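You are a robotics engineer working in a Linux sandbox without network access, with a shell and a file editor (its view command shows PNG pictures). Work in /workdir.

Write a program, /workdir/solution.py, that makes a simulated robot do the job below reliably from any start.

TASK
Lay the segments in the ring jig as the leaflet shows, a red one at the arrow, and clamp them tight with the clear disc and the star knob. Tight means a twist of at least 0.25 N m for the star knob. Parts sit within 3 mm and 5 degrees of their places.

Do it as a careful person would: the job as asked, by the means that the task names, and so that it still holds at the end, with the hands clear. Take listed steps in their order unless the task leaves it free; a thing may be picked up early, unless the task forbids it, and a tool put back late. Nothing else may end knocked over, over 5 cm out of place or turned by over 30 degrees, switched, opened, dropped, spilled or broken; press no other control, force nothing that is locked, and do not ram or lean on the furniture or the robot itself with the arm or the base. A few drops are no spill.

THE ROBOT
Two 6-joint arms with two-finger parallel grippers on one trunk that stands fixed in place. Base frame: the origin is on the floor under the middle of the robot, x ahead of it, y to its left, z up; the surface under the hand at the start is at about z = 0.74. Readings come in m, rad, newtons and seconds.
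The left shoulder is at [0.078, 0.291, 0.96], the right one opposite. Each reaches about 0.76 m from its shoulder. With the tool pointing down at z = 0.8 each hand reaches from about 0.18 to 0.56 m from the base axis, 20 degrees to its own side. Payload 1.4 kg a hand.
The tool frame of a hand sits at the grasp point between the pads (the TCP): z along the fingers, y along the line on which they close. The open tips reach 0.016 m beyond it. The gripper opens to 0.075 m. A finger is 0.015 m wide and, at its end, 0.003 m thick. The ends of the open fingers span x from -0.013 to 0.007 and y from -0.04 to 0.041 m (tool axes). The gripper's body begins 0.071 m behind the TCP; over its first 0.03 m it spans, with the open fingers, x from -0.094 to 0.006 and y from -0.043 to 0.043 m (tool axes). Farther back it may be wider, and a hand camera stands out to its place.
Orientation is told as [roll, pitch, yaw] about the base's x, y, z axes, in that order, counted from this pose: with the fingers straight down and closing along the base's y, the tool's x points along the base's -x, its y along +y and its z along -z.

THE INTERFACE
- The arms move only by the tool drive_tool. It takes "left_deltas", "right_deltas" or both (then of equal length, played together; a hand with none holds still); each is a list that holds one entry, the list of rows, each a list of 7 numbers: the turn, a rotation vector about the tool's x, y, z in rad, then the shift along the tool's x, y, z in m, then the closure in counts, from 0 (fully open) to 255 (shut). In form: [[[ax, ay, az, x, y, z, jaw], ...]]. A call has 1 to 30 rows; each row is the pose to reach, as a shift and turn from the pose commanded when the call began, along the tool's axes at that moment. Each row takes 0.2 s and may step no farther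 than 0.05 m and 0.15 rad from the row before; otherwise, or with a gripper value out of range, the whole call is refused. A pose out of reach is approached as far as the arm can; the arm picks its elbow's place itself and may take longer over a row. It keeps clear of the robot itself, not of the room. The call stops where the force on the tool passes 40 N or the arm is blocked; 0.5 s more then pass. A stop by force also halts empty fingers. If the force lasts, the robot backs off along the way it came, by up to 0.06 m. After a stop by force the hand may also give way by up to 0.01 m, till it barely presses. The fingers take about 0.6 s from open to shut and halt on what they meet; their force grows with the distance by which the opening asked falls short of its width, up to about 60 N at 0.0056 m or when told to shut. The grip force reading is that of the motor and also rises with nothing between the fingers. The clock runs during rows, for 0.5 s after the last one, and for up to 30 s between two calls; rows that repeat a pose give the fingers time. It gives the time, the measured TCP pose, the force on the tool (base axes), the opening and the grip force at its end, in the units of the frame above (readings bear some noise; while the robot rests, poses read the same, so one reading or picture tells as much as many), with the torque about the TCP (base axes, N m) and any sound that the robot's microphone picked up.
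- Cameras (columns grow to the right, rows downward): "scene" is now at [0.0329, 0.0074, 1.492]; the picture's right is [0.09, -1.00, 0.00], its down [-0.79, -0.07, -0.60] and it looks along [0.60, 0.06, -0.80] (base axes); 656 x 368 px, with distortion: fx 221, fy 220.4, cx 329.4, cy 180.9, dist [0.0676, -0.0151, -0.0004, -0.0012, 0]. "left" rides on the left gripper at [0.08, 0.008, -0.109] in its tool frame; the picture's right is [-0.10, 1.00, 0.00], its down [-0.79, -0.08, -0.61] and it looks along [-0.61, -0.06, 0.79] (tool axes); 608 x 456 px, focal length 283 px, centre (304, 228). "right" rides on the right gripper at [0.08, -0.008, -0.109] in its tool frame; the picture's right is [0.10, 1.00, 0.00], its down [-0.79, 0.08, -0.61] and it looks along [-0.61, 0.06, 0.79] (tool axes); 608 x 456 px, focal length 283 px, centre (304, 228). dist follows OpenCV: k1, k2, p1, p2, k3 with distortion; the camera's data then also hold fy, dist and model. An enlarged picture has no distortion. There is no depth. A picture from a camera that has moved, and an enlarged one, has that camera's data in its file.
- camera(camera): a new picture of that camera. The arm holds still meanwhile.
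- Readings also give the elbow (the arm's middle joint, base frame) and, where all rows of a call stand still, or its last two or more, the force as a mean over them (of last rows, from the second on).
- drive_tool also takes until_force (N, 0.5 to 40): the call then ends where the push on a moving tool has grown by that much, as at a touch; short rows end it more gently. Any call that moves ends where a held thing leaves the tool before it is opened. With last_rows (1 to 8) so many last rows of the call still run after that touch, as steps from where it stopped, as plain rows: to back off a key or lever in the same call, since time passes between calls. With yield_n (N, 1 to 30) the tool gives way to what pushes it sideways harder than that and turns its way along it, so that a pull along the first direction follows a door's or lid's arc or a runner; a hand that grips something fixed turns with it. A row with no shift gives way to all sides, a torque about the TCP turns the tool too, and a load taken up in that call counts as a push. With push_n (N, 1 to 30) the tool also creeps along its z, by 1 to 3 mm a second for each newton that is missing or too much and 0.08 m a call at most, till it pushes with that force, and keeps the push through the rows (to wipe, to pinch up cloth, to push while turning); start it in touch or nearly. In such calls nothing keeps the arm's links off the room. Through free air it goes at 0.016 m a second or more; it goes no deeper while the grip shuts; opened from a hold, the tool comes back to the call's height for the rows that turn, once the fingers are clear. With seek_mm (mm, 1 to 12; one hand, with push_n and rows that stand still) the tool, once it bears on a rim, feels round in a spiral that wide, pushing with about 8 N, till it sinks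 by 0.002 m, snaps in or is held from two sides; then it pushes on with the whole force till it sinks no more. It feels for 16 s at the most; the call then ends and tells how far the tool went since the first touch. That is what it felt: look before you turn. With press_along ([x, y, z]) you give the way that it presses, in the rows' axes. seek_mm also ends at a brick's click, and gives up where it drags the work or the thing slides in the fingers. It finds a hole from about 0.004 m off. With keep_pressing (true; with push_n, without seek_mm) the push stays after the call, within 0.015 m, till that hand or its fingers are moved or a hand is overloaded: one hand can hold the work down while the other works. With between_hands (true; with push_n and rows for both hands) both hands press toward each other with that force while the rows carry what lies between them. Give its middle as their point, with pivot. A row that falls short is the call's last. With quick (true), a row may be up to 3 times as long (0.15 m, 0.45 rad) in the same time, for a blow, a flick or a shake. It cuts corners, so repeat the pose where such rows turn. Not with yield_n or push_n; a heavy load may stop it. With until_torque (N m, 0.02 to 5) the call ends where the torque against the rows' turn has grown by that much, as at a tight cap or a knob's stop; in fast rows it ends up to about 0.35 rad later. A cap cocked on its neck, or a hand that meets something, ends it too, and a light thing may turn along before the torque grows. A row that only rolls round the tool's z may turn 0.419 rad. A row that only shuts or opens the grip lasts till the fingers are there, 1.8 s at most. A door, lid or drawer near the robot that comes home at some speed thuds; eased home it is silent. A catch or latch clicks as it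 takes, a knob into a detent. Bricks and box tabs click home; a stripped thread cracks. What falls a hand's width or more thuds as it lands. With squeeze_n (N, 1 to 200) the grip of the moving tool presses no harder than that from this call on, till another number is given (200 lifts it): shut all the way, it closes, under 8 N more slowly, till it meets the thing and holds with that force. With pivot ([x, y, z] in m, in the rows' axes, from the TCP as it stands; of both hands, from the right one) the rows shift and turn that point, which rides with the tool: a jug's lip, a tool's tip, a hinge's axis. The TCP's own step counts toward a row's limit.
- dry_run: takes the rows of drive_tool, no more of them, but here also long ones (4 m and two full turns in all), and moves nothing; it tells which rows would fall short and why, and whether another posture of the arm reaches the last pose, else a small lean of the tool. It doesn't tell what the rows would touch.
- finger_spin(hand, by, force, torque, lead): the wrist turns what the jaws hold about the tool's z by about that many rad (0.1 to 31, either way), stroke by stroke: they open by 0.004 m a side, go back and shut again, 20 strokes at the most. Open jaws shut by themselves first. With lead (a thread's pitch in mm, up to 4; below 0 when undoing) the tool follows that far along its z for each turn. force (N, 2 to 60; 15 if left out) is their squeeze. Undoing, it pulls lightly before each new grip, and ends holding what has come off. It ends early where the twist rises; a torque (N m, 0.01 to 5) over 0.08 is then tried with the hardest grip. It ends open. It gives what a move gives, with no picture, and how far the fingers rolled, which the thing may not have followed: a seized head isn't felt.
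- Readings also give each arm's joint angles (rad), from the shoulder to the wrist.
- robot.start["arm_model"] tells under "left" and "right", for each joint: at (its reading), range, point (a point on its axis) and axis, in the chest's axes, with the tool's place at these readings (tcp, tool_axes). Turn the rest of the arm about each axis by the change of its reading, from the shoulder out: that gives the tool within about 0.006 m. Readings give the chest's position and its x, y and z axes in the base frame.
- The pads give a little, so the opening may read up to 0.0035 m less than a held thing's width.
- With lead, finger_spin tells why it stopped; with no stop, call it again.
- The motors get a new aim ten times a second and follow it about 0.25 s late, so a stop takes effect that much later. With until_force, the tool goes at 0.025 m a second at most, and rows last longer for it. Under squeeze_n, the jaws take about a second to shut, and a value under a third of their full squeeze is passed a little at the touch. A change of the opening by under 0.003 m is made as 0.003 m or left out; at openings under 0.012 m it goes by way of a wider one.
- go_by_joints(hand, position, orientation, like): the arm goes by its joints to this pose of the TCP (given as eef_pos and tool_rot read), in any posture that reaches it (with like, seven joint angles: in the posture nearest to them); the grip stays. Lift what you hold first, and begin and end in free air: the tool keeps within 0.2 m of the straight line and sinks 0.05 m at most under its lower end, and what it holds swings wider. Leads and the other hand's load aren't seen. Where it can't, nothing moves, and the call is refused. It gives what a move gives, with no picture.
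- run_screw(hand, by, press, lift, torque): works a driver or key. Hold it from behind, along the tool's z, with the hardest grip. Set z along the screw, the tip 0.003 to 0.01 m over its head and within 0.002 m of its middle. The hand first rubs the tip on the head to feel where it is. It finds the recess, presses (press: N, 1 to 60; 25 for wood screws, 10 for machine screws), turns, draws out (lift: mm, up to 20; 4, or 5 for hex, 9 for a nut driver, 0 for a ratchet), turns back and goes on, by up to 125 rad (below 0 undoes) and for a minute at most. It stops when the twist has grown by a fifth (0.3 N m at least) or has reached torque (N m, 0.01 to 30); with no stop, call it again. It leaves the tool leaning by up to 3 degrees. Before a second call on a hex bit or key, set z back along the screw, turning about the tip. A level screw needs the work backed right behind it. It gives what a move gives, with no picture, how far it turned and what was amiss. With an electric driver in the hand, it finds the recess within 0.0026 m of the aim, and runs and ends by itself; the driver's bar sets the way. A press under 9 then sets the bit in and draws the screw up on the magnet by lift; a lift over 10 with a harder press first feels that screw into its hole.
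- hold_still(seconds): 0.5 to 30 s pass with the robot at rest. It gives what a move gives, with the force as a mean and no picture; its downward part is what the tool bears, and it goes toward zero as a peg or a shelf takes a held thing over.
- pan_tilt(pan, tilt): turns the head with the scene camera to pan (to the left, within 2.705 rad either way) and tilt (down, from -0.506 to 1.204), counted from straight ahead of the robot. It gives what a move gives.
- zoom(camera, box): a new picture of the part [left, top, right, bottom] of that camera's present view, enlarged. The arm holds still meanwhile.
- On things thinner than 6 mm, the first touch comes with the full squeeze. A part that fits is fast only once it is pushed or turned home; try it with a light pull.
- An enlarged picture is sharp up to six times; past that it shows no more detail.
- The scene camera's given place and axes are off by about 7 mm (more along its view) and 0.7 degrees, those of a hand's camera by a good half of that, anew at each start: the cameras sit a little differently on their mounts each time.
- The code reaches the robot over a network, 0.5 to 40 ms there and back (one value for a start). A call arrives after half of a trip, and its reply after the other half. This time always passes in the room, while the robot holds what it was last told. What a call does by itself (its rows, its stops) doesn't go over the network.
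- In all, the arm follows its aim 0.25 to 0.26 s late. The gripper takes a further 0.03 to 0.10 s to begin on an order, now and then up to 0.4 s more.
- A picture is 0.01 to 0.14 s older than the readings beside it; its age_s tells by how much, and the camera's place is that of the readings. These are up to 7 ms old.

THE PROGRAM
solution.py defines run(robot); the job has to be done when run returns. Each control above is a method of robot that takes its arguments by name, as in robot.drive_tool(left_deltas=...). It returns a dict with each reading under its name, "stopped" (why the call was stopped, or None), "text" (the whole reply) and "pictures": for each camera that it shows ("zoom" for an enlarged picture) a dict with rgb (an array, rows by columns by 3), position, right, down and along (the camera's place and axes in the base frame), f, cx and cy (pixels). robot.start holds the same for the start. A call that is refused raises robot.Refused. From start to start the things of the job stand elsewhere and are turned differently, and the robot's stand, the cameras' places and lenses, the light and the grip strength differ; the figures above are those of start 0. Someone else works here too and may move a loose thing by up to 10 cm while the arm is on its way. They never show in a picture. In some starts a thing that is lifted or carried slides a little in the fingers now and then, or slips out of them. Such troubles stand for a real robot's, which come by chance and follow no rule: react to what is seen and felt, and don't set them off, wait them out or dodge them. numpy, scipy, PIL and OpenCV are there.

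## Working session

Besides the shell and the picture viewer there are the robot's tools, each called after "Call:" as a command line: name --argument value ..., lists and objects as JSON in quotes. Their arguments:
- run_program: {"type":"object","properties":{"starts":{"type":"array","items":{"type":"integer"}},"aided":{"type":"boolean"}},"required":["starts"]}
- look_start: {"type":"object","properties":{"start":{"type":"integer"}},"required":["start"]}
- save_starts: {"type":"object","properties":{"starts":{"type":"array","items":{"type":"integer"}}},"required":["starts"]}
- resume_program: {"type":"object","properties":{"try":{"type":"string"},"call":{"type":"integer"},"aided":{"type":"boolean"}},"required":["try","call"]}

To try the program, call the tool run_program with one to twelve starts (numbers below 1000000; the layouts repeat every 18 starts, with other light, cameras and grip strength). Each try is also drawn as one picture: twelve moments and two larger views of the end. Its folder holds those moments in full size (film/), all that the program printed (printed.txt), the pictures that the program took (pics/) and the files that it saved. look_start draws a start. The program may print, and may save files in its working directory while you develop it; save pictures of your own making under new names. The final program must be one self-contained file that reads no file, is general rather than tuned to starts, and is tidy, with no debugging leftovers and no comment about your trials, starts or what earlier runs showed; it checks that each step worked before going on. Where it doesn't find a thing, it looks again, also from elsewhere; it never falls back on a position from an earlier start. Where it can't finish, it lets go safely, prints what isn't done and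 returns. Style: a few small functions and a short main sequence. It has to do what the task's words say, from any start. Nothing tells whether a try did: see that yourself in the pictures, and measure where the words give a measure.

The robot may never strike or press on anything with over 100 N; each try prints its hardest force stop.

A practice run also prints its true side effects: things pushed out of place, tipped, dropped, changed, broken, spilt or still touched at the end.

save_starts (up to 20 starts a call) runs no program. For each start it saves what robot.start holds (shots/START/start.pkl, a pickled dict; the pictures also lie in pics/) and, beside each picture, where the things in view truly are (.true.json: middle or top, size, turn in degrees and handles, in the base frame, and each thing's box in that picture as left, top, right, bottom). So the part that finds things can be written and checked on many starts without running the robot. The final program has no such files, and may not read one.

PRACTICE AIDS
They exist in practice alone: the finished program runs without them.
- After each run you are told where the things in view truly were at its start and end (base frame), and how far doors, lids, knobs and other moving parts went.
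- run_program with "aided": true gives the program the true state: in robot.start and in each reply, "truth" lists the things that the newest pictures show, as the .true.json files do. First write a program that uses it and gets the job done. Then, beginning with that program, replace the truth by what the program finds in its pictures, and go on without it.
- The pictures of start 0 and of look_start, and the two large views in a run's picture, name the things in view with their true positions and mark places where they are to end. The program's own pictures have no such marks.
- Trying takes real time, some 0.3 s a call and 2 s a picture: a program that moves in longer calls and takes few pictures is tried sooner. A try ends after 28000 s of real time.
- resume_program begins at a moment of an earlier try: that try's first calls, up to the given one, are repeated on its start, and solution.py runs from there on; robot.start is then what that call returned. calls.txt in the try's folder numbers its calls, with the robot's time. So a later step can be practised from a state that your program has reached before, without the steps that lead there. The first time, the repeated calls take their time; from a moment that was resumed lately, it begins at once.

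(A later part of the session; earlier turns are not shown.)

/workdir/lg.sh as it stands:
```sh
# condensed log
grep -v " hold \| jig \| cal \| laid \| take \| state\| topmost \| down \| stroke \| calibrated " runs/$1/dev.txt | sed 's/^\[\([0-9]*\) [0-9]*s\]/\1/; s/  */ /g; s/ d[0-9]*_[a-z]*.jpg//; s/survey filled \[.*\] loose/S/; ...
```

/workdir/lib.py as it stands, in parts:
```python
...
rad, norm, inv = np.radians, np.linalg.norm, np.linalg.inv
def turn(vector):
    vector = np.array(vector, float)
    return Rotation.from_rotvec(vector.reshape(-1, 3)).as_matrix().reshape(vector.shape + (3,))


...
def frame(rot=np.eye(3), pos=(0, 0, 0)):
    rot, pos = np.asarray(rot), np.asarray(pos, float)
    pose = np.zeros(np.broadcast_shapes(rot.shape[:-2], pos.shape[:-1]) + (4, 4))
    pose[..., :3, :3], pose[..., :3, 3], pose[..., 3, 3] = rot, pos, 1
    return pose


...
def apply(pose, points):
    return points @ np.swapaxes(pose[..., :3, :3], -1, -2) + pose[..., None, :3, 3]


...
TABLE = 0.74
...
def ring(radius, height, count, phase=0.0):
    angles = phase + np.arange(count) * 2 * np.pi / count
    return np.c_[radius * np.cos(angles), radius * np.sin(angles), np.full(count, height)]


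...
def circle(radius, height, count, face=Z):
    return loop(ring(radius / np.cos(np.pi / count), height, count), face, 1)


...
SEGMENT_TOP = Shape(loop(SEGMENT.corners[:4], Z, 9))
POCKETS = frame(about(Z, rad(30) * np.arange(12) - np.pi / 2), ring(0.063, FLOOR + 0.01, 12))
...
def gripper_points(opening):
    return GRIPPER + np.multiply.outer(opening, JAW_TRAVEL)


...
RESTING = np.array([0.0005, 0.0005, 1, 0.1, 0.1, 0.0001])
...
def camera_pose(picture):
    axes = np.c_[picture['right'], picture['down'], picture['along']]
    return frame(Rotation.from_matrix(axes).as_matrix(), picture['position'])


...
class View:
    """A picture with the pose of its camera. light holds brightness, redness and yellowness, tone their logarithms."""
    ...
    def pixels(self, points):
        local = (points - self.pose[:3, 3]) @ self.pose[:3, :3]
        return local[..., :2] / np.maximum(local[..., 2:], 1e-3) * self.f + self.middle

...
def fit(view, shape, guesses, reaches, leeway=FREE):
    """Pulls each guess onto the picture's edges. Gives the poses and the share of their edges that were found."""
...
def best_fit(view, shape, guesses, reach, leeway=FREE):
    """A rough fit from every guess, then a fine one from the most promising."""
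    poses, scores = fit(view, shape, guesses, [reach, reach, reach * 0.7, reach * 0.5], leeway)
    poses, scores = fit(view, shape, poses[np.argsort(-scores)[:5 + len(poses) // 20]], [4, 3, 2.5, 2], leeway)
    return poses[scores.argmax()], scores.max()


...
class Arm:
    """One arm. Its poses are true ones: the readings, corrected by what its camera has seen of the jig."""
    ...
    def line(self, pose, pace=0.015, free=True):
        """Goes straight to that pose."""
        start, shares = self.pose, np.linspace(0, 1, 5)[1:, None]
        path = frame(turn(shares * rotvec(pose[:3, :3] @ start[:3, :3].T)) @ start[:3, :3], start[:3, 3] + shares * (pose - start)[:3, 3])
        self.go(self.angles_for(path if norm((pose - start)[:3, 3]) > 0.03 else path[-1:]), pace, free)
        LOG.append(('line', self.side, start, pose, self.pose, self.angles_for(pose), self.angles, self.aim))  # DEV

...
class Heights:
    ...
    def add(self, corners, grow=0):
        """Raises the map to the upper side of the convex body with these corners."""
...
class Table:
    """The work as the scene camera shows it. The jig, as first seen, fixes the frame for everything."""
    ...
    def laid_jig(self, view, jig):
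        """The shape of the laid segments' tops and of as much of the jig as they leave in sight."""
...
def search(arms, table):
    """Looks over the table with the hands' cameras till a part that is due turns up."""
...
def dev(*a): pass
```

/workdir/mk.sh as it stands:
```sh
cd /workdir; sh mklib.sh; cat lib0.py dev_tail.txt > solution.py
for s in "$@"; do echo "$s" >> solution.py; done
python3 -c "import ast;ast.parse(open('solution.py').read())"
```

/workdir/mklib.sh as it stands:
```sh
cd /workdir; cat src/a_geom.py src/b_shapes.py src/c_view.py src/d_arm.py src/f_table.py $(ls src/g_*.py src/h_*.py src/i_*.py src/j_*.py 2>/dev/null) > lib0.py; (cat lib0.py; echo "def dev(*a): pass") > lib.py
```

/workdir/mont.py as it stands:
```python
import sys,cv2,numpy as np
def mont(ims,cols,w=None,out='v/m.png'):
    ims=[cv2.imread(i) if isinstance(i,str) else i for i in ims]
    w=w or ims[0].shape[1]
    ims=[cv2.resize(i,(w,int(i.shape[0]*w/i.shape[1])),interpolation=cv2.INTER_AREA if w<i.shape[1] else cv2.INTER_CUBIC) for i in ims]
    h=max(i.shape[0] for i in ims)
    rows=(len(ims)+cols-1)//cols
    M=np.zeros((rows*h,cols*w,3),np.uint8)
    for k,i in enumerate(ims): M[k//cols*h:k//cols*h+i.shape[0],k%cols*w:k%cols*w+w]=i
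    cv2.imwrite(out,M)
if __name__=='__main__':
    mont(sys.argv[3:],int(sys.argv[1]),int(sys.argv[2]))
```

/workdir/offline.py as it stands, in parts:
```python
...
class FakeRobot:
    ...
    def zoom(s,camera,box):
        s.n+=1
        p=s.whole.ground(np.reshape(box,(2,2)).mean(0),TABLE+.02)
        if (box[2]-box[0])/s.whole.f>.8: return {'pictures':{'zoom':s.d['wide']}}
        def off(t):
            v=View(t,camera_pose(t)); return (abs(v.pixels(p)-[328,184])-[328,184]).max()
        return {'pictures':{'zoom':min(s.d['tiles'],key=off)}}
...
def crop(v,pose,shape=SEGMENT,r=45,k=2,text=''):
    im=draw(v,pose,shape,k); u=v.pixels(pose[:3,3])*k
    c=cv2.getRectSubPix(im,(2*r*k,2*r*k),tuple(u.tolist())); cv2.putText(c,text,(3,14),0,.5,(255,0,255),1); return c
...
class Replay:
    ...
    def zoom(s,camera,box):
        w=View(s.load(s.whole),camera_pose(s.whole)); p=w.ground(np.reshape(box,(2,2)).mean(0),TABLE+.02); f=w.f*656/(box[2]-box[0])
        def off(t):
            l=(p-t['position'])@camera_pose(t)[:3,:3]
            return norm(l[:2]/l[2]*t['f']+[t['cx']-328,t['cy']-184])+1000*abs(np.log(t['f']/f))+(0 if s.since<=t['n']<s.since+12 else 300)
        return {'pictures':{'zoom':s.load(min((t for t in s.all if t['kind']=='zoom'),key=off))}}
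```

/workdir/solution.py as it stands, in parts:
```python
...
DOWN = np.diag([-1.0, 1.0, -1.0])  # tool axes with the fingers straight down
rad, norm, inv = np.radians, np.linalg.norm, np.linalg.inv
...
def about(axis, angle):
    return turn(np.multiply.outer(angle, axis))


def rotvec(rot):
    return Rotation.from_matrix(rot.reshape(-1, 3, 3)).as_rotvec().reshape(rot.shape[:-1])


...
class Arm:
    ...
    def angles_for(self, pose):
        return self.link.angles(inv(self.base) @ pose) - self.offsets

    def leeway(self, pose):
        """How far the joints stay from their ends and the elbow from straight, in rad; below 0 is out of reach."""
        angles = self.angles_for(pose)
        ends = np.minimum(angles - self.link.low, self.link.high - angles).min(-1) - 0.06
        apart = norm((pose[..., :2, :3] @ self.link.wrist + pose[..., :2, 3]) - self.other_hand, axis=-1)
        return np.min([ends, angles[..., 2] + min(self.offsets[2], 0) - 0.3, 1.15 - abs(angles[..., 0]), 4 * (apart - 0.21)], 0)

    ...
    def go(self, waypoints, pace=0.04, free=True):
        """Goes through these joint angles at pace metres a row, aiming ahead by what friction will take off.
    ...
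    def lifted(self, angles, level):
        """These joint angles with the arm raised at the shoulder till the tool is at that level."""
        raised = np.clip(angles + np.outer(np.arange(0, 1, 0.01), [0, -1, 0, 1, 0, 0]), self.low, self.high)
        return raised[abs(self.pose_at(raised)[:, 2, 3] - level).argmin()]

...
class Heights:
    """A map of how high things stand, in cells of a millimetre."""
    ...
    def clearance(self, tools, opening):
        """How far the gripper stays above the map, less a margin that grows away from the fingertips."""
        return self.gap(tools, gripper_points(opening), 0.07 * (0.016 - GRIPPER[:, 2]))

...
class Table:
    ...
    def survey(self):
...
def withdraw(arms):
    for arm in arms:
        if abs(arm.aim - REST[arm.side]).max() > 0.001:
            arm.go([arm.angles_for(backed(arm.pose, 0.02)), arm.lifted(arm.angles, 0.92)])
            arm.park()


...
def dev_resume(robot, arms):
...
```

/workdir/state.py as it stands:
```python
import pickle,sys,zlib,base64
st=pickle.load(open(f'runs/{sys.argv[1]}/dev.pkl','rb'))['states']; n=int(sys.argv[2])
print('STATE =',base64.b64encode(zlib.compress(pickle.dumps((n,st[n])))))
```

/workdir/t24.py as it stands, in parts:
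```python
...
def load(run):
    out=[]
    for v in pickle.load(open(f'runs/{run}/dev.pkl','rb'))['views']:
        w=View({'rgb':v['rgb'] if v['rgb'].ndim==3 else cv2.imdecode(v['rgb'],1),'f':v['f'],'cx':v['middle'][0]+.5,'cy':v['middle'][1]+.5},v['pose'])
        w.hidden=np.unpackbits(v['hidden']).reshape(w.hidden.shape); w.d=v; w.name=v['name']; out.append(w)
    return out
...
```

```bash
cd /workdir; sh lg.sh 028_start68 80 | sed -n 4,7p | cut -c1-400; sh lg.sh 028_start60 80 | sed -n 3,9p | cut -c1-420; python3 - <<'E'
import glob,json,cv2,sys
from mont import mont
def last(run,n=1,wide=True):
    out=[]
    for f in sorted(glob.glob(f'runs/{run}/pics/*.json'),key=lambda f:int(f.split('/')[-1].split('_')[0])):
        if 'true' in f: continue
        p=json.load(open(f))
        if p['position'][2]>1.3 and 'zoom' in f: out.append((f.replace('json','png'),p['f']))
    return out
for r in ('028_start68','028_start60'):
    print(r,[(f[-12:-4],round(x)) for f,x in last(r)[-4:]])
a=last('028_start68'); b=last('028_start60')
mont([[f for f,x in a if x<700][-1],a[-1][0],[f for f,x in b if x<700][-1],b[-1][0]],2,656)
E
```

```text
150 S KDrdddpppppp | move l red at [0.368 0.075 0.754] c4.7 w30/48 tilt0 | grip l 0.0291| place l 0 100.00 | 163 FORCED row 4/5 at [0.337 0.004 0.8 ]| 163 TROUBLE the left arm stopped: the part slipped out of its fingers | 
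169 S KDdddppppppr | 169 TROUBLE no red part can be taken | 
171 S KDdddppppppr | 171 TROUBLE no red part can be taken | 
173 S KDdddppppppr | 173 TROUBLE no red part can be taken | 
115 S KDrrdddpppppp | move r red at [ 0.559 -0.03 0.768] c4.1 w30/48 tilt0 | grip r 0.0290| place r 0 0.79 | above r [-0. -0.7 11.6] | seen r [-0.7 1.3 0.1] | 
142 S KDrdddpppppp | move l red at [0.375 0.149 0.755] c6.4 w20/38 tilt0 | grip l 0.0191| place l 0 100.00 | 154 FORCED row 12/17 at [0.279 0.08 0.898]| 154 TROUBLE the left arm stopped: the part slipped out of its fingers | 
160 S KDdddppppppr | move l red at [0.178 0.131 0.81 ] c8.5 w20/38 tilt0 | 164 TROUBLE the part is not where it was | 
170 S KDdddppppppr | move l red at [0.192 0.145 0.75 ] c8.1 w30/48 tilt0 | 172 TROUBLE the left arm stopped: left hand out of reach, approached as far as t| 
177 S KDdddppppppr | move l red at [0.192 0.145 0.75 ] c10.0 w30/48 tilt0 | 179 TROUBLE the left arm stopped: left hand out of reach, approached as far as t| 
184 S KDdddppppppr | move l red at [0.192 0.145 0.75 ] c11.1 w30/48 tilt0 | 186 TROUBLE the left arm stopped: left hand out of reach, approached as far as t| 
191 S KDdddppppppr | move l red at [0.192 0.145 0.75 ] c13.5 w30/42 tilt0 | 193 TROUBLE the left arm stopped: left hand out of reach, approached as far as t| 
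028_start68 [('216_zoom', 468), ('217_zoom', 1511), ('218_zoom', 468), ('219_zoom', 1511)]
028_start60 [('257_zoom', 470), ('258_zoom', 1497), ('265_zoom', 470), ('266_zoom', 1497)]
```

View /workdir/v/m.png

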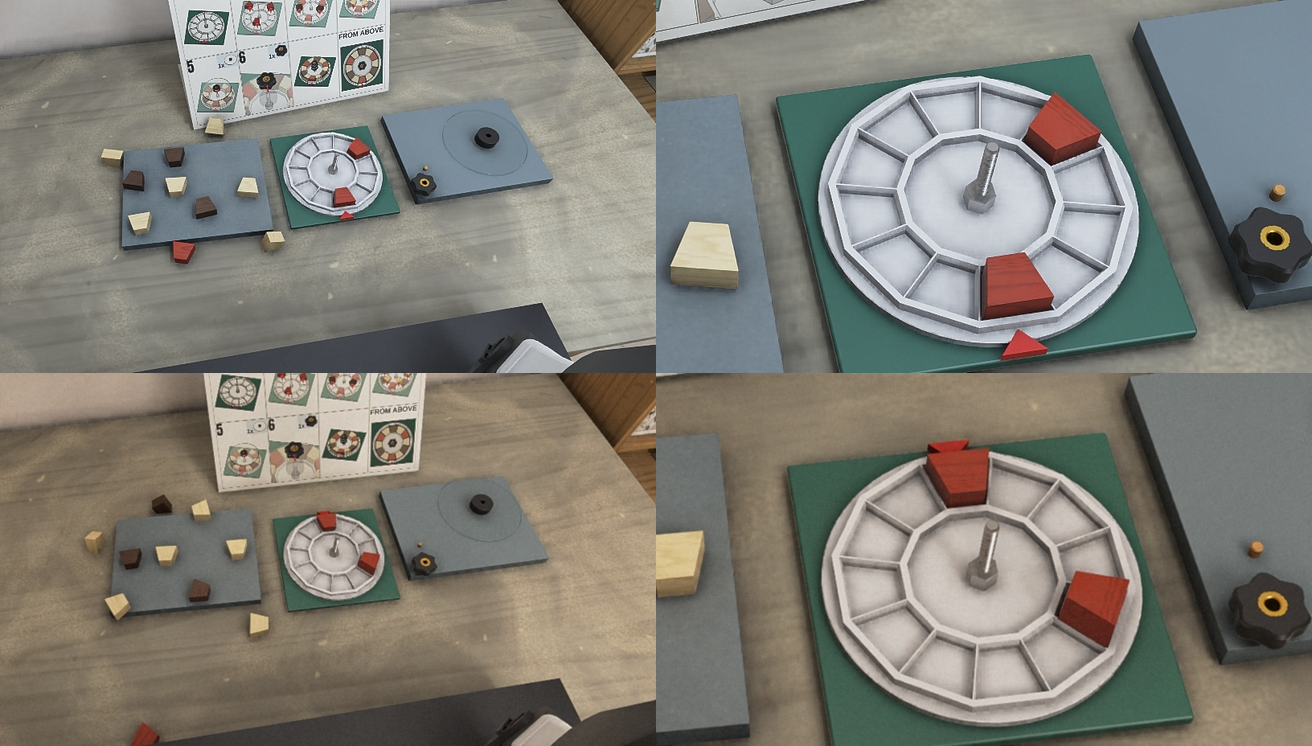

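```bash
cd /workdir; grep " laid " runs/028_start60/dev.txt | sed -n '3,5p' | cut -c1-220; sed -n '/^\[115 /,/^\[142 /p' runs/028_start60/dev.txt | grep "hold\|jig\|down\|seen" | cut -c1-110; cat > t45.py <<'E'
import re,glob,numpy as np
S=[]
for f in sorted(glob.glob('runs/02[6-8]_*/dev.txt')):
    last=None
    for l in open(f):
        m=re.search(r'laid\s+(\w+) \[(.*?)\] \[(.*?)\] (\S+)',l)
        if m: last=(m[1],np.array(m[2].split(),float),np.array(m[3].split(),float),m[4])
        m=re.search(r'filled \[(.*?)\]',l)
        if m and last:
            fl=eval('['+m[1]+']')
            for i in range(12):
                if last[0][i]=='rpdp'[i%4]: S.append((last[1][i],last[2][i],i in fl,f[5:-8],last[3],i))
            last=None
a=np.array([s[:3] for s in S]); print(len(a),np.percentile(a[a[:,2]>0,0],[0,.1,1,5,50]),np.percentile(a[a[:,2]>0,1],[50,95,99,99.9,100]))
seen=set()
for s in sorted(S,key=lambda s:s[0])[:150]:
    if (s[3],s[5]) not in seen and len(seen)<22: seen.add((s[3],s[5])); print(*s,end=' | ')
print()
seen=set()
for s in sorted([s for s in S if s[2]],key=lambda s:-s[1])[:150]:
    if (s[3],s[5]) not in seen and len(seen)<6: seen.add((s[3],s[5])); print(*s,end=' | ')
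E
python3 t45.py
```

```text
[115 129s] laid  eeeeeeeereee [0.4  0.36 0.3  0.29 0.32 0.45 0.4  0.27 0.61 0.52 0.39 0.43] [1.4 1.7 1.5 1.8 1.1 1.2 3.  0.6 1.9 3.5 1.  2.2] d023_laid.jpg
[142 163s] laid  reeeeeeereee [0.77 0.36 0.28 0.28 0.24 0.45 0.48 0.26 0.6  0.53 0.39 0.4 ] [0.2 0.2 1.2 2.3 0.5 1.3 3.5 1.3 1.9 3.5 1.  1.9] d031_laid.jpg
[159 185s] laid  reeeeeeereee [0.77 0.4  0.3  0.29 0.26 0.43 0.39 0.25 0.59 0.52 0.39 0.39] [0.2 2.6 1.3 1.6 0.9 1.2 3.1 1.  1.9 3.5 1.  1.9] d034_laid.jpg
[125 145s] hold r 0.75 moved [ 1.  -0.   0.8] 5.7deg d025_hold.jpg
[129 149s] hold r 0.74 moved [-0.8  0.1  0.1] 0.4deg d026_hold.jpg
[129 149s] jig r 0.75 off [-0.1  0.1  0.2] 0.4deg d027_jig.jpg
[132 153s] hold r 0.74 moved [-1.4  0.1  0.3] 2.1deg d028_hold.jpg
[132 153s] jig r 0.73 off [ 0.5 -0.4  0. ] 0.1deg d029_jig.jpg
[133 154s] down r [-1.3  1.1 -0.2] 
[135 155s] jig r 0.73 off [-0.6 -0.3 -0.1] 0.1deg d030_jig.jpg
[135 155s] seen r [-0.7  1.3  0.1] 
3544 [0.56 0.57 0.61 0.74 0.87] [0.4 0.9 1.4 1.9 2. ]
0.16 0.7 False 028_start61 d140_laid.jpg 1 | 0.24 1.2 False 027_start38 d053_laid.jpg 2 | 0.28 1.2 False 028_start55 d140_laid.jpg 3 | 0.33 0.1 False 027_start49 d032_laid.jpg 4 | 0.35 2.3 False 028_start54 d032_laid.jpg 0 | 0.36 0.8 False 028_start61 d148_laid.jpg 7 | 0.37 0.7 False 028_start71 d023_laid.jpg 8 | 0.41 3.1 False 028_start56 d041_laid.jpg 4 | 0.43 1.7 False 028_start56 d153_laid.jpg 9 | 0.43 0.5 False 028_start66 d023_laid.jpg 0 | 0.56 1.6 True 028_start56 d025_laid.jpg 0 | 0.57 2.1 False 028_start56 d133_laid.jpg 11 | 0.57 1.5 True 028_start66 d172_laid.jpg 6 | 0.58 0.3 True 026_start32 d098_laid.jpg 2 | 0.59 1.9 True 028_start60 d034_laid.jpg 8 | 0.61 1.7 True 027_start51 d105_laid.jpg 6 | 0.63 0.3 True 028_start54 d158_laid.jpg 2 | 0.63 0.3 True 028_start71 d092_laid.jpg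 2 | 0.65 0.2 True 028_start64 d159_laid.jpg 7 | 0.66 1.1 True 028_start56 d100_laid.jpg 6 | 0.67 0.3 True 028_start61 d140_laid.jpg 2 | 0.68 0.8 True 028_start64 d090_laid.jpg 6 | 
0.61 2.0 True 028_start60 d039_laid.jpg 8 | 0.66 1.9 True 027_start51 d108_laid.jpg 6 | 0.56 1.6 True 028_start56 d025_laid.jpg 0 | 0.62 1.6 True 028_start66 d175_laid.jpg 6 | 0.66 1.5 True 028_start56 d166_laid.jpg 6 | 0.72 1.3 True 027_start49 d144_laid.jpg 2 | 
```

```bash
cd /workdir; cat > t46.py <<'E'
from offline import *
from mont import mont
np.set_printoptions(precision=2,suppress=True,linewidth=190)
_c={}
def getview(run,name):
    if run not in _c: _c.clear(); _c[run]={v['name']:v for v in pickle.load(open(f'runs/{run}/dev.pkl','rb'))['views']}
    return mk(_c[run][name])
def mk(d):
    v=View(dict(rgb=cv2.imdecode(d['rgb'],1),f=d['f'],cx=d['middle'][0]+.5,cy=d['middle'][1]+.5),d['pose']); v.hidden=np.unpackbits(d['hidden'])[:v.hidden.size].reshape(v.hidden.shape); v.d=d
    return v
if __name__=='__main__':
  ims=[]
  for run,n,i in [('028_start56',25,0),('028_start56',100,6),('028_start56',166,6),('028_start66',172,6),('026_start32',98,2),('028_start60',34,8),('027_start51',105,6),('028_start54',158,2),('028_start71',92,2),('028_start64',90,6),('027_start49',144,2),('028_start56',133,11)]:
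    v=getview(run,f'd{n:03d}_laid.jpg'); ims.append(crop(v,v.d['marks'][0][i],SEGMENT_TOP,50,2,f'{run[-2:]} {n} {i}'))
  mont(ims,6,200)
E
python3 t46.py; sh lg.sh 028_start60 80 | sed -n 2p | cut -c1-400;  sh lg.sh 028_start56 80 | sed -n 2,4p | cut -c1-400
```

```text
94 S KDrrrdddpppppp | move r red at [0.496 0.037 0.768] c2.3 w30/48 tilt0 | grip r 0.0290| place r 2 1.19 | 110 FORCED row 0/7 at [ 0.427 -0.26 0.804]| 110 TROUBLE the right arm stopped: the part slipped out of its fingers | 
91 S KDrrrdddpppppp | move l red at [0.496 0.118 0.768] c2.2 w30/48 tilt0 | grip l 0.0291| place l 0 1.05 | above l [-1.5 -2.2 12.2] | 112 REPLY drive_tool stopped in row 8 (left hand): the held thing left the tool;| 112 TROUBLE the left arm stopped: the part slipped out of its fingers | 
117 S KDrrdddpppppp | move l red at [0.42 0.168 0.768] c2.3 w30/48 tilt0 | grip l 0.0288| place l 2 0.90 | above l [ 0.3 -1.2 12.7] | seen l [ 0.1 0.7 -0.5] | 
147 S KDrdddpppppp | move l red at [0.559 0.048 0.768] c3.8 w30/48 tilt0 | grip l 0.0291| place l 0 100.00 | 
```

View /workdir/v/m.png

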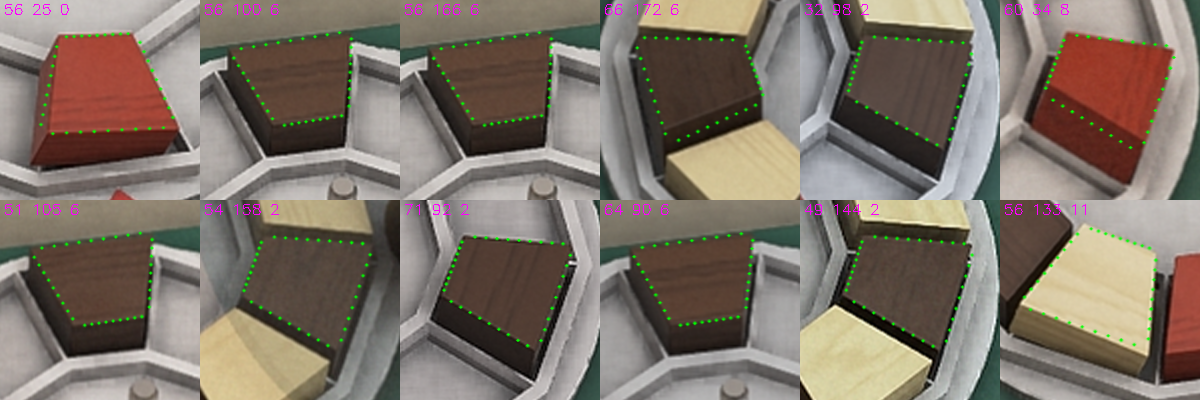

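```bash
cd /workdir; cat > t47.py <<'E'
from t46 import *
import re,sys
out=[]
for run in sorted(glob.glob('runs/02[6-8]_*')):
    run=run[5:]; D=pickle.load(open(f'runs/{run}/dev.pkl','rb')); V={v['name']:v for v in D['views']}; jig=list(D['states'].values())[0][2]['jig']
    prev=None; n=0
    for l in open(f'runs/{run}/dev.txt'):
        m=re.search(r'laid\s+(\w+) \[(.*?)\] \[(.*?)\] (\S+)',l)
        if not m: continue
        d=V[m[4]]; n+=1
        tr=d['truth']; tr=tr['things'] if isinstance(tr,dict) else tr
        j=[t for t in tr if t['name']=='ring jig'][0]; seg=np.array([t['centre'] for t in tr if 'wood segment' in t['name']])
        idx=[i for i in range(12) if m[1][i]=='rpdp'[i%4]]
        if not idx: continue
        P=d['marks'][0]; mid=P[:,:3,3].mean(0)
        z=[seg[norm(seg[:,:2]-j['centre'][:2]-(P[i,:2,3]-mid[:2]),axis=1).argmin(),2]-.7664 for i in range(12)]
        if n%3 and max(z[i] for i in idx)<.001: continue
        out.append(dict(run=run,d={k:d[k] for k in('rgb','f','middle','pose','hidden','marks','name')},idx=idx,z=z,jig=jig))
pickle.dump(out,open('laid.pkl','wb')); print(len(out))
z=np.array([o['z'][i] for o in out for i in o['idx']]); print(len(z),np.histogram(z*1e3,[-2,1,2,3,5,8,50])[0])
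E
python3 t47.py
cat > t48.py <<'E'
from t46 import *
out=pickle.load(open('laid.pkl','rb')); R=[]
tilts=frame(turn(np.r_[[[0,0,0]],0.22*ring(1,0,6)]),np.outer([0]+[.0035]*6,Z))
for o in out:
    v=mk(o['d']); P=o['d']['marks'][0]; mid=P[:,:3,3].mean(0)
    T=Table.__new__(Table); T.filled=o['idx']; jig,_=best_fit(v,T.laid_jig(v,o['jig']),frame(o['jig'][:3,:3],[*mid[:2],TABLE]),5,RESTING); pk=jig@POCKETS
    for i in o['idx']:
        p0,s0=fit(v,SEGMENT_TOP,pk[i],[5,4,3,2],np.array([0.005,0.005,0.1,0.003,0.003,0.0003]))
        p,s=fit(v,SEGMENT_TOP,pk[i]@tilts,[5,4,3,2],np.array([0.1,0.1,0.1,0.002,0.002,0.001]))
        b=s.argmax(); R.append((o['z'][i]*1e3,s0[0],norm((p0[0]-pk[i])[:3,3])*1e3,s[b]-s0[0],np.degrees(np.arccos(min(1,p[b][2,2]))),o['run'][-2:],o['d']['name'][1:4],i))
pickle.dump(R,open('r48.pkl','wb'))
a=np.array([r[:5] for r in R]); good=a[:,0]<1
print('good gain pct',np.percentile(a[good,3],[50,90,99,99.9,100]))
seen=set()
for r in R:
    if (1<=r[0]<9 or (r[0]<1 and r[3]>.08)) and (r[5],r[7],round(r[0])) not in seen: seen.add((r[5],r[7],round(r[0]))); print(np.array(r[:5]),*r[5:])
E
python3 t48.py
```

```text
227
1360 [1304    0    0   45   10    1]
good gain pct [0.01 0.02 0.08 0.15 0.17]
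[-0.4   0.7   0.99  0.14  2.66] 32 110 6
[ 6.6   0.24  1.13  0.03 11.07] 38 053 2
[-0.4   0.75  0.38  0.08  3.8 ] 38 132 6
[-0.4   0.74  0.5   0.08  2.8 ] 41 146 2
[ 6.6   0.31  0.21  0.09 13.75] 49 032 4
[-0.4   0.65  1.66  0.11  2.26] 51 078 6
[-0.4   0.75  0.66  0.09  2.33] 53 139 6
[6.6  0.34 2.39 0.04 3.37] 54 032 0
[ 4.6   0.25  1.13  0.06 14.74] 55 140 3
[ 3.6   0.57  1.54  0.31 11.84] 56 025 0
[6.6  0.41 3.15 0.06 7.91] 56 041 4
[-0.4   0.65  1.01  0.1   2.43] 56 100 6
[ 3.6   0.57  1.96  0.29 10.66] 56 133 11
[6.6  0.43 1.73 0.2  5.74] 56 153 9
[ 3.6   0.61  1.88  0.28 11.23] 60 023 8
[6.6  0.36 0.84 0.15 5.34] 61 148 7
[ 3.6   0.41  0.53  0.46 11.93] 66 023 0
[ 3.6   0.6   0.84  0.2  11.3 ] 66 100 6
[6.6  0.35 0.61 0.51 0.47] 71 023 8
[-0.4   0.63  0.27  0.1   3.41] 71 092 2
```

```bash
cd /workdir; cat > t49.py <<'E'
from t46 import *
import re
ims=[]
for s in (54,61,57,65,66,69,71,56):
    run=f'028_start{s}'; L=open(f'runs/{run}/dev.txt').read().split('\n')
    print(s,[re.sub(r'.*FORCED ','',l) for l in L if 'FORCED' in l][-2:],[l.split('] ',1)[1][:52] for l in L if ' move ' in l][-2:])
    zs=[]
    for f in sorted(glob.glob(f'runs/{run}/pics/*zoom.json'),key=lambda f:int(f.split('/')[-1].split('_')[0])):
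        p=json.load(open(f))
        if p['position'][2]>1.3: zs.append((f,p))
    pos={54:None,61:[.426,-.225,.751],57:[.358,-.391,.761],65:[.409,-.144,.761],66:[.454,-.419,.777],69:[.61,-.265,.751],71:[.433,-.258,.773],56:None}[s]
    if pos is None: continue
    best=None
    for f,p in zs[-12:]:
        v=View(dict(p,rgb=cv2.imread(f.replace('json','png'))[...,::-1].copy()),camera_pose(p)); u=v.pixels(np.array(pos))
        if 30<u[0]<626 and 30<u[1]<338 and (best is None or v.f>best.f): best=v
    r=int(best.f*(.12 if s!=71 else .24)); c=cv2.getRectSubPix(best.rgb[...,::-1].copy(),(r,r),tuple(best.pixels(np.array(pos)).tolist())); c=cv2.resize(c,(300,300),interpolation=cv2.INTER_CUBIC); cv2.putText(c,str(s),(3,16),0,.6,(255,0,255),2); ims.append(c)
mont(ims,3,300)
E
python3 t49.py
```

```text
54 ['row 19/22 at [ 0.473 -0.151  0.87 ]', 'row 8/10 at [ 0.476 -0.14   0.842]'] ['move r knob at [ 0.491 -0.343  0.77 ] c0.2 w40/58 ti', 'move r knob at [ 0.464 -0.327  0.773] c8.3 w40/58 ti']
61 ['row 3/12 at [ 0.485 -0.093  0.862]', 'row 5/8 at [ 0.47  -0.135  0.876]'] ['move r knob at [ 0.406 -0.233  0.759] c4.9 w40/50 ti', 'move r knob at [ 0.408 -0.23   0.76 ] c5.1 w40/50 ti']
57 ['row 0/8 at [ 0.483 -0.192  0.855]', 'row 0/3 at [ 0.479 -0.189  0.831]'] ['move r knob at [ 0.371 -0.386  0.756] c3.3 w40/58 ti', 'move r knob at [ 0.371 -0.386  0.756] c3.1 w40/58 ti']
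65 ['row 2/8 at [ 0.44  -0.151  0.88 ]', 'row 16/26 at [ 0.444 -0.132  0.878]'] ['move r knob at [ 0.438 -0.161  0.759] c5.2 w40/58 ti', 'move r knob at [ 0.547 -0.124  0.795] c2.0 w40/58 ti']
66 ['row 2/10 at [ 0.51  -0.235  0.858]', 'row 3/22 at [ 0.44  -0.391  0.876]'] ['move r disc at [ 0.465 -0.556  0.769] c0.2 w40/58 ti', 'move r knob at [ 0.438 -0.421  0.77 ] c0.2 w40/58 ti']
69 ['row 9/23 at [ 0.439 -0.28   0.874]', 'row 5/16 at [ 0.461 -0.242  0.902]'] ['move r disc at [ 0.393 -0.307  0.771] c0.1 w40/58 ti', 'move r knob at [ 0.485 -0.304  0.774] c0.7 w40/58 ti']
71 ['row 3/14 at [ 0.421 -0.112  0.814]', 'row 29/30 at [ 0.476 -0.187  0.87 ]'] ['move r disc at [ 0.451 -0.252  0.754] c0.4 w40/58 ti', 'move r dark at [ 0.452 -0.198  0.782] c27.3 w30/48 t']
56 ['row 8/9 at [ 0.48  -0.117  0.857]', 'row 3/14 at [ 0.478 -0.113  0.865]'] ['move r disc at [ 0.372 -0.042  0.772] c0.3 w40/58 ti', 'move r knob at [ 0.452 -0.313  0.77 ] c0.0 w40/58 ti']
```

View /workdir/v/m.png

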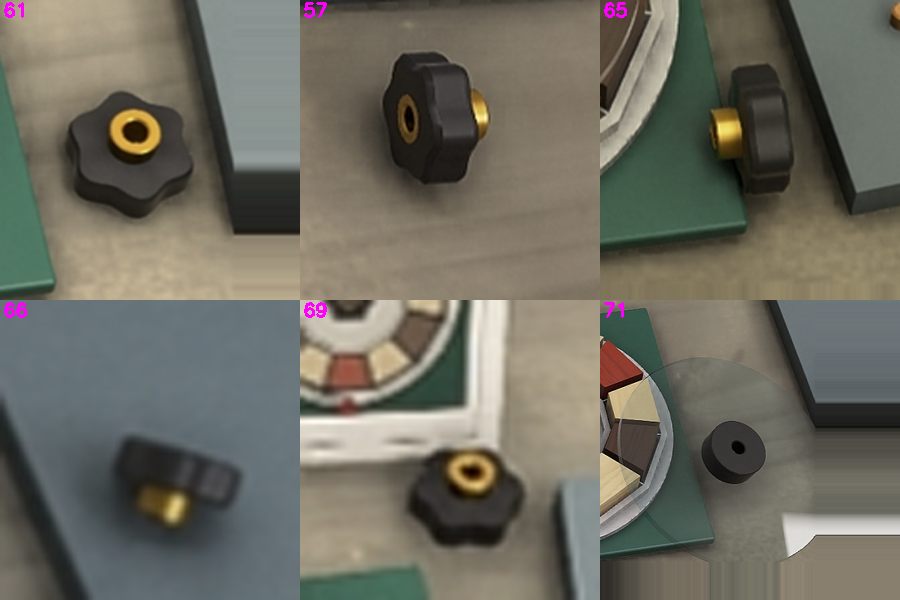

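```bash
cd /workdir; sh mk.sh; python3 state.py 028_start60 $(grep "\] state" runs/028_start60/dev.txt | sed -n 5p | sed 's/\[\([0-9]*\) .*/\1/') >> solution.py; cat >> solution.py <<'E'

def _run(robot):
    arms, table = dev_resume(robot, None)
    table.survey(); out = []
    rng = np.random.default_rng(0)
    for arm in arms:
        mid = np.array([0.0, -0.45, 1.55, 1.5, 0, 0]) + (np.array([-0.5,0.5,0,-0.3,0,0]) if arm.side == 'left' else np.array([0.5,0.5,0,-0.3,0,0]))
        arm.go([mid]); n = 0
        while n < 260:
            p = np.array([rng.uniform(0.18, 0.28), rng.uniform(-0.35, 0.35), 0.757])
            rot = about(Z, rng.uniform(0, 6.28)) @ about(Y, rng.uniform(0, 0.8)) @ about(Z, rng.uniform(0, 6.28)) @ DOWN
            pose = frame(rot, p)
            a = arm.angles_for(pose)
            if np.minimum(a - arm.link.low, arm.link.high - a).min() < 0.06 or a[2] < 0.3 or abs(a[0]) > 1.5 or Heights().clearance(pose, 0.048) < 0: continue
            n += 1
            path = np.linspace(arm.aim, a, 30)
            path = np.r_[np.linspace(arm.aim, arm.lifted(a, 0.87), 20)[1:], np.linspace(arm.lifted(a, 0.87), a, 8)[1:]]
            steps = inv(arm.link.pose(arm.aim)) @ arm.link.pose(path)
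            rows = np.c_[rotvec(steps[:, :3, :3]), steps[:, :3, 3], np.full(len(path), 90)].tolist()
            try: t = robot.dry_run(**{arm.side + '_deltas': [rows]})['text']
            except robot.Refused as e: t = 'REFUSED ' + str(e)
            out.append((arm.side, pose, a, float(table.fixed.clearance(pose, 0.048)), float(arm.leeway(pose)), t))
        withdraw([arm])
    pickle.dump(out, open('dry.pkl', 'wb'))
    print(collections.Counter(__import__('re').sub(r'[-0-9.]+', '#', o[5])[:260] for o in out).most_common(6))
E
grep "\] state" runs/028_start60/dev.txt | sed -n 5p
```

```text
[167 198s] state
```

Call:
resume_program --try "028_start60" --call 167 --aided true

```text
start 60: the program ran to its end; ended at 219 s after 531 calls; force stops 0; side effects: none; picture: runs/029_start60/film.png
truly, at the start (base frame, m): ring jig middle [0.464, -0.203, 0.775], turned 88.0 degrees; red wood segment middle [0.497, 0.035, 0.768], turned -99.0 degrees; pale wood segment middle [0.414, 0.182, 0.768], turned 27.0 degrees; dark wood segment middle [0.629, 0.107, 0.754], turned 88.0 degrees; pale wood segment middle [0.348, -0.048, 0.75], turned -8.0 degrees; red wood segment middle [0.376, 0.148, 0.755], turned 63.0 degrees; pale wood segment middle [0.591, 0.03, 0.768], turned -173.0 degrees; dark wood segment middle [0.503, 0.163, 0.768], turned -89.0 degrees; pale wood segment middle [0.494, -0.029, 0.768], turned -93.0 degrees; red wood segment middle [0.56, -0.032, 0.768], turned -86.0 degrees; pale wood segment middle [0.5, 0.099, 0.768], turned -96.0 degrees; dark wood segment middle [0.418, 0.044, 0.768], turned -18.0 degrees; pale wood segment middle [0.563, 0.233, 0.754], turned 162.0 degrees; press disc middle [0.52, -0.504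, 0.769], turned -166.0 degrees; star knob middle [0.408, -0.351, 0.769], turned -5.0 degrees; segment board middle [0.498, 0.067, 0.749], turned -93.0 degrees
truly, at the end (base frame, m): ring jig middle [0.464, -0.203, 0.775], turned 88.0 degrees; red wood segment middle [0.429, -0.257, 0.77], turned 149.0 degrees; pale wood segment middle [0.414, 0.182, 0.768], turned 27.0 degrees; dark wood segment middle [0.629, 0.107, 0.754], turned 88.0 degrees; pale wood segment middle [0.348, -0.048, 0.75], turned -8.0 degrees; red wood segment middle [0.194, 0.143, 0.75], turned 149.0 degrees; pale wood segment middle [0.591, 0.03, 0.768], turned -173.0 degrees; dark wood segment middle [0.503, 0.163, 0.768], turned -89.0 degrees; pale wood segment middle [0.494, -0.029, 0.768], turned -93.0 degrees; red wood segment middle [0.527, -0.205, 0.766], turned -92.0 degrees; pale wood segment middle [0.5, 0.099, 0.768], turned -96.0 degrees; dark wood segment middle [0.418, 0.044, 0.768], turned -18.0 degrees; pale wood segment middle [0.563, 0.233, 0.754], turned 162.0 degrees; press disc middle [0.52, -0.504, 0.769], turned -166.0 degrees; star knob middle [0.408, -0.351, 0.769], turned -5.0 degrees
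[('every row is in reach', 233), ("left hand would fall short: row #, #, #, #, #, #, #, # (row #: the arm would meet the robot's body; short by # m and # rad; no clear posture reaches the last pose from here)", 19), ("left hand would fall short: row #, #, #, #, #, #, #, #, # (row #: the arm would meet the robot's body; short by # m and # rad; no clear posture reaches the last pose from here; it does with the tool turned by [#, #, #] rad about the base axes)", 17), ("right hand would fall short: row #, #, #, #, #, #, #, # (row #: the arm would meet the robot's body; short by # m and # rad; another posture of the arm reaches the last pose)", 13), ("left hand would fall short: row #, #, #, #, #, #, #, #, # (row #: the arm would meet the robot's body; short by # m and # rad; no clear posture reaches the last pose from here)", 11), ("left hand would fall short: row #, #, #, # (row #: the arm would meet the robot's body; short by # m and # rad; no clear posture reaches the last pose from here; it does with the tool turned by [#, #, #] rad about the base axes)", 10)]
```

```bash
cd /workdir; cat > t50.py <<'E'
from offline import *
import re
np.set_printoptions(precision=3,suppress=True,linewidth=190)
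o=pickle.load(open('runs/029_start60/dry.pkl','rb'))
last=np.array([bool(re.search(r'row [^(]*\b26\b',x[5])) for x in o]); anyf=np.array(['fall short' in x[5] for x in o])
P=np.array([x[1] for x in o]); cl=np.array([x[3] for x in o]); lw=np.array([x[4] for x in o]); side=np.array([x[0]=='left' for x in o])
G=apply(P,gripper_points(.048)); start=pickle.load(open('shots/0/start.pkl','rb'))
class R: start=start
w=Arm(R,'left').link.wrist; W=P[:,:3,:3]@w+P[:,:3,3]
print(len(o),last.sum(),anyf.sum(),'planner allows',((cl>0)&(lw>0)).sum(),'of which fail',(anyf&(cl>0)&(lw>0)).sum())
print(collections.Counter(re.findall(r'\(row \d+: ([^;]*)',' '.join(x[5] for x in o))))
im=np.full((520,1300,3),255,np.uint8)
for k,(a,b) in enumerate(((G[...,0].min(1),P[:,1,3]),(W[:,0],W[:,1]),(P[:,0,3],P[:,1,3]))):
    for i in range(len(o)):
        c=(0,0,255) if last[i] else (0,160,255) if anyf[i] else (0,170,0)
        cv2.circle(im,(int(k*430+20+a[i]*1000),int(260-b[i]*550)),4,c,-1 if (cl[i]>0 and lw[i]>0) else 1)
    for x in (.1,.2,.3): cv2.line(im,(int(k*430+20+x*1000),0),(int(k*430+20+x*1000),520),(150,150,150))
cv2.imwrite('v/m.png',im)
E
python3 t50.py
```

```text
520 261 287 planner allows 72 of which fail 9
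Counter({"the arm would meet the robot's body": 284, 'the arm would meet the other arm': 3})
```

View /workdir/v/m.png

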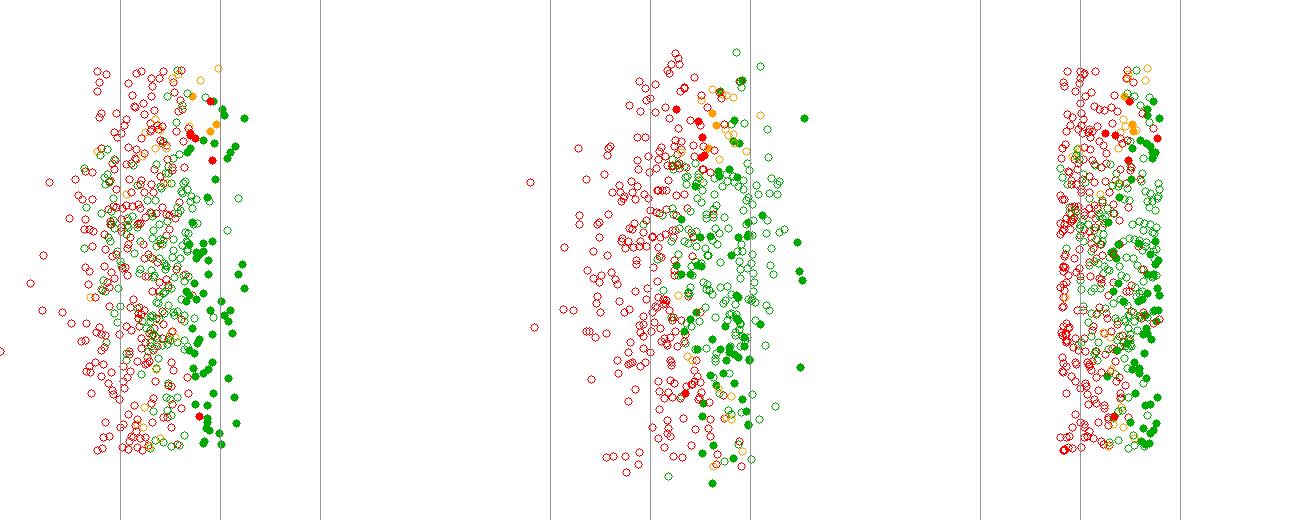

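```bash
cd /workdir; cat >> t50.py <<'E'
foot=np.where(side[:,None],Arm(R,'left').link.foot[:2],Arm(R,'right').link.foot[:2]); r=norm(W[:,:2]-foot,axis=1); A=np.array([x[2] for x in o]); body=np.array(['body' in x[5] for x in o])
for wx in (.22,.23,.24,.25,.26):
    print(wx,[(rr,int((m:=(W[:,0]>wx)&(r>rr)&(abs(A[:,0])<1.3)).sum()),int((m&last&body).sum()),int((m&body).sum())) for rr in (0,.2,.22,.24,.26)])
m=(W[:,0]>.24)&(r>.22)&body&(abs(A[:,0])<1.3)
print(np.c_[side[m],last[m],P[m,:2,3],W[m],r[m],A[m],G[m][...,0].min(1)][:14])
ok=~anyf&(P[:,0,3]<.205); print(ok.sum(),np.sort(W[ok,0]).round(3))
E
python3 t50.py | tail -n +3
```

```text
0.22 [(0, 354, 100, 125), (0.2, 310, 61, 85), (0.22, 271, 38, 52), (0.24, 227, 25, 30), (0.26, 200, 20, 21)]
0.23 [(0, 307, 65, 89), (0.2, 279, 42, 65), (0.22, 246, 25, 38), (0.24, 203, 13, 17), (0.26, 179, 10, 10)]
0.24 [(0, 272, 48, 71), (0.2, 255, 35, 57), (0.22, 223, 18, 31), (0.24, 182, 8, 12), (0.26, 161, 6, 6)]
0.25 [(0, 231, 30, 52), (0.2, 223, 26, 47), (0.22, 197, 14, 27), (0.24, 158, 5, 9), (0.26, 139, 3, 3)]
0.26 [(0, 194, 16, 35), (0.2, 194, 16, 35), (0.22, 173, 9, 20), (0.24, 139, 4, 7), (0.26, 121, 2, 2)]
[[ 1.     1.     0.213  0.182  0.252  0.165  0.924  0.235 -0.603  0.313  2.286  0.503  0.035 -0.287  0.096]
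 [ 1.     0.     0.239  0.138  0.269  0.183  0.92   0.24  -0.5    0.341  2.267  0.493  0.104 -1.484  0.148]
 [ 1.     1.     0.277  0.222  0.254  0.19   0.925  0.223 -0.504  0.289  2.319  0.537  0.065  1.756  0.176]
 [ 1.     1.     0.217  0.003  0.243  0.041  0.923  0.317 -0.952  0.518  1.924  0.65   0.051 -1.946  0.124]
 [ 1.     0.     0.239  0.203  0.276  0.237  0.921  0.225 -0.27   0.307  2.32   0.497  0.081 -1.045  0.135]
 [ 1.     1.     0.215  0.076  0.242  0.006  0.912  0.346 -1.014  0.665  1.715  0.914  0.01   0.15   0.155]
 [ 1.     1.     0.222  0.105  0.242  0.049  0.919  0.31  -0.94   0.532  1.927  0.735  0.015  0.242  0.16 ]
 [ 1.     1.     0.227  0.175  0.26   0.159  0.925  0.245 -0.605  0.327  2.253  0.485  0.065 -0.111  0.112]
 [ 1.     0.     0.24   0.232  0.284  0.229  0.923  0.235 -0.296  0.321  2.28   0.51   0.043 -0.287  0.126]
 [ 1.     1.     0.236  0.227  0.252  0.186  0.923  0.223 -0.526  0.287  2.331  0.497  0.051  0.653  0.17 ]
 [ 1.     0.     0.252  0.246  0.259  0.203  0.924  0.221 -0.442  0.282  2.339  0.485  0.046  0.903  0.196]
 [ 1.     1.     0.215  0.279  0.274  0.247  0.915  0.221 -0.231  0.354  2.298  0.602  0.007  0.208  0.114]
 [ 1.     0.     0.247  0.329  0.283  0.295  0.922  0.223 -0.006  0.312  2.314  0.528  0.033  0.767  0.152]
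 [ 1.     1.     0.234  0.1    0.264  0.077  0.925  0.302 -0.825  0.469  2.002  0.599  0.026 -0.274  0.119]]
21 [0.221 0.223 0.223 0.228 0.228 0.23  0.235 0.236 0.239 0.239 0.242 0.245 0.245 0.247 0.253 0.254 0.256 0.256 0.257 0.278 0.315]
```

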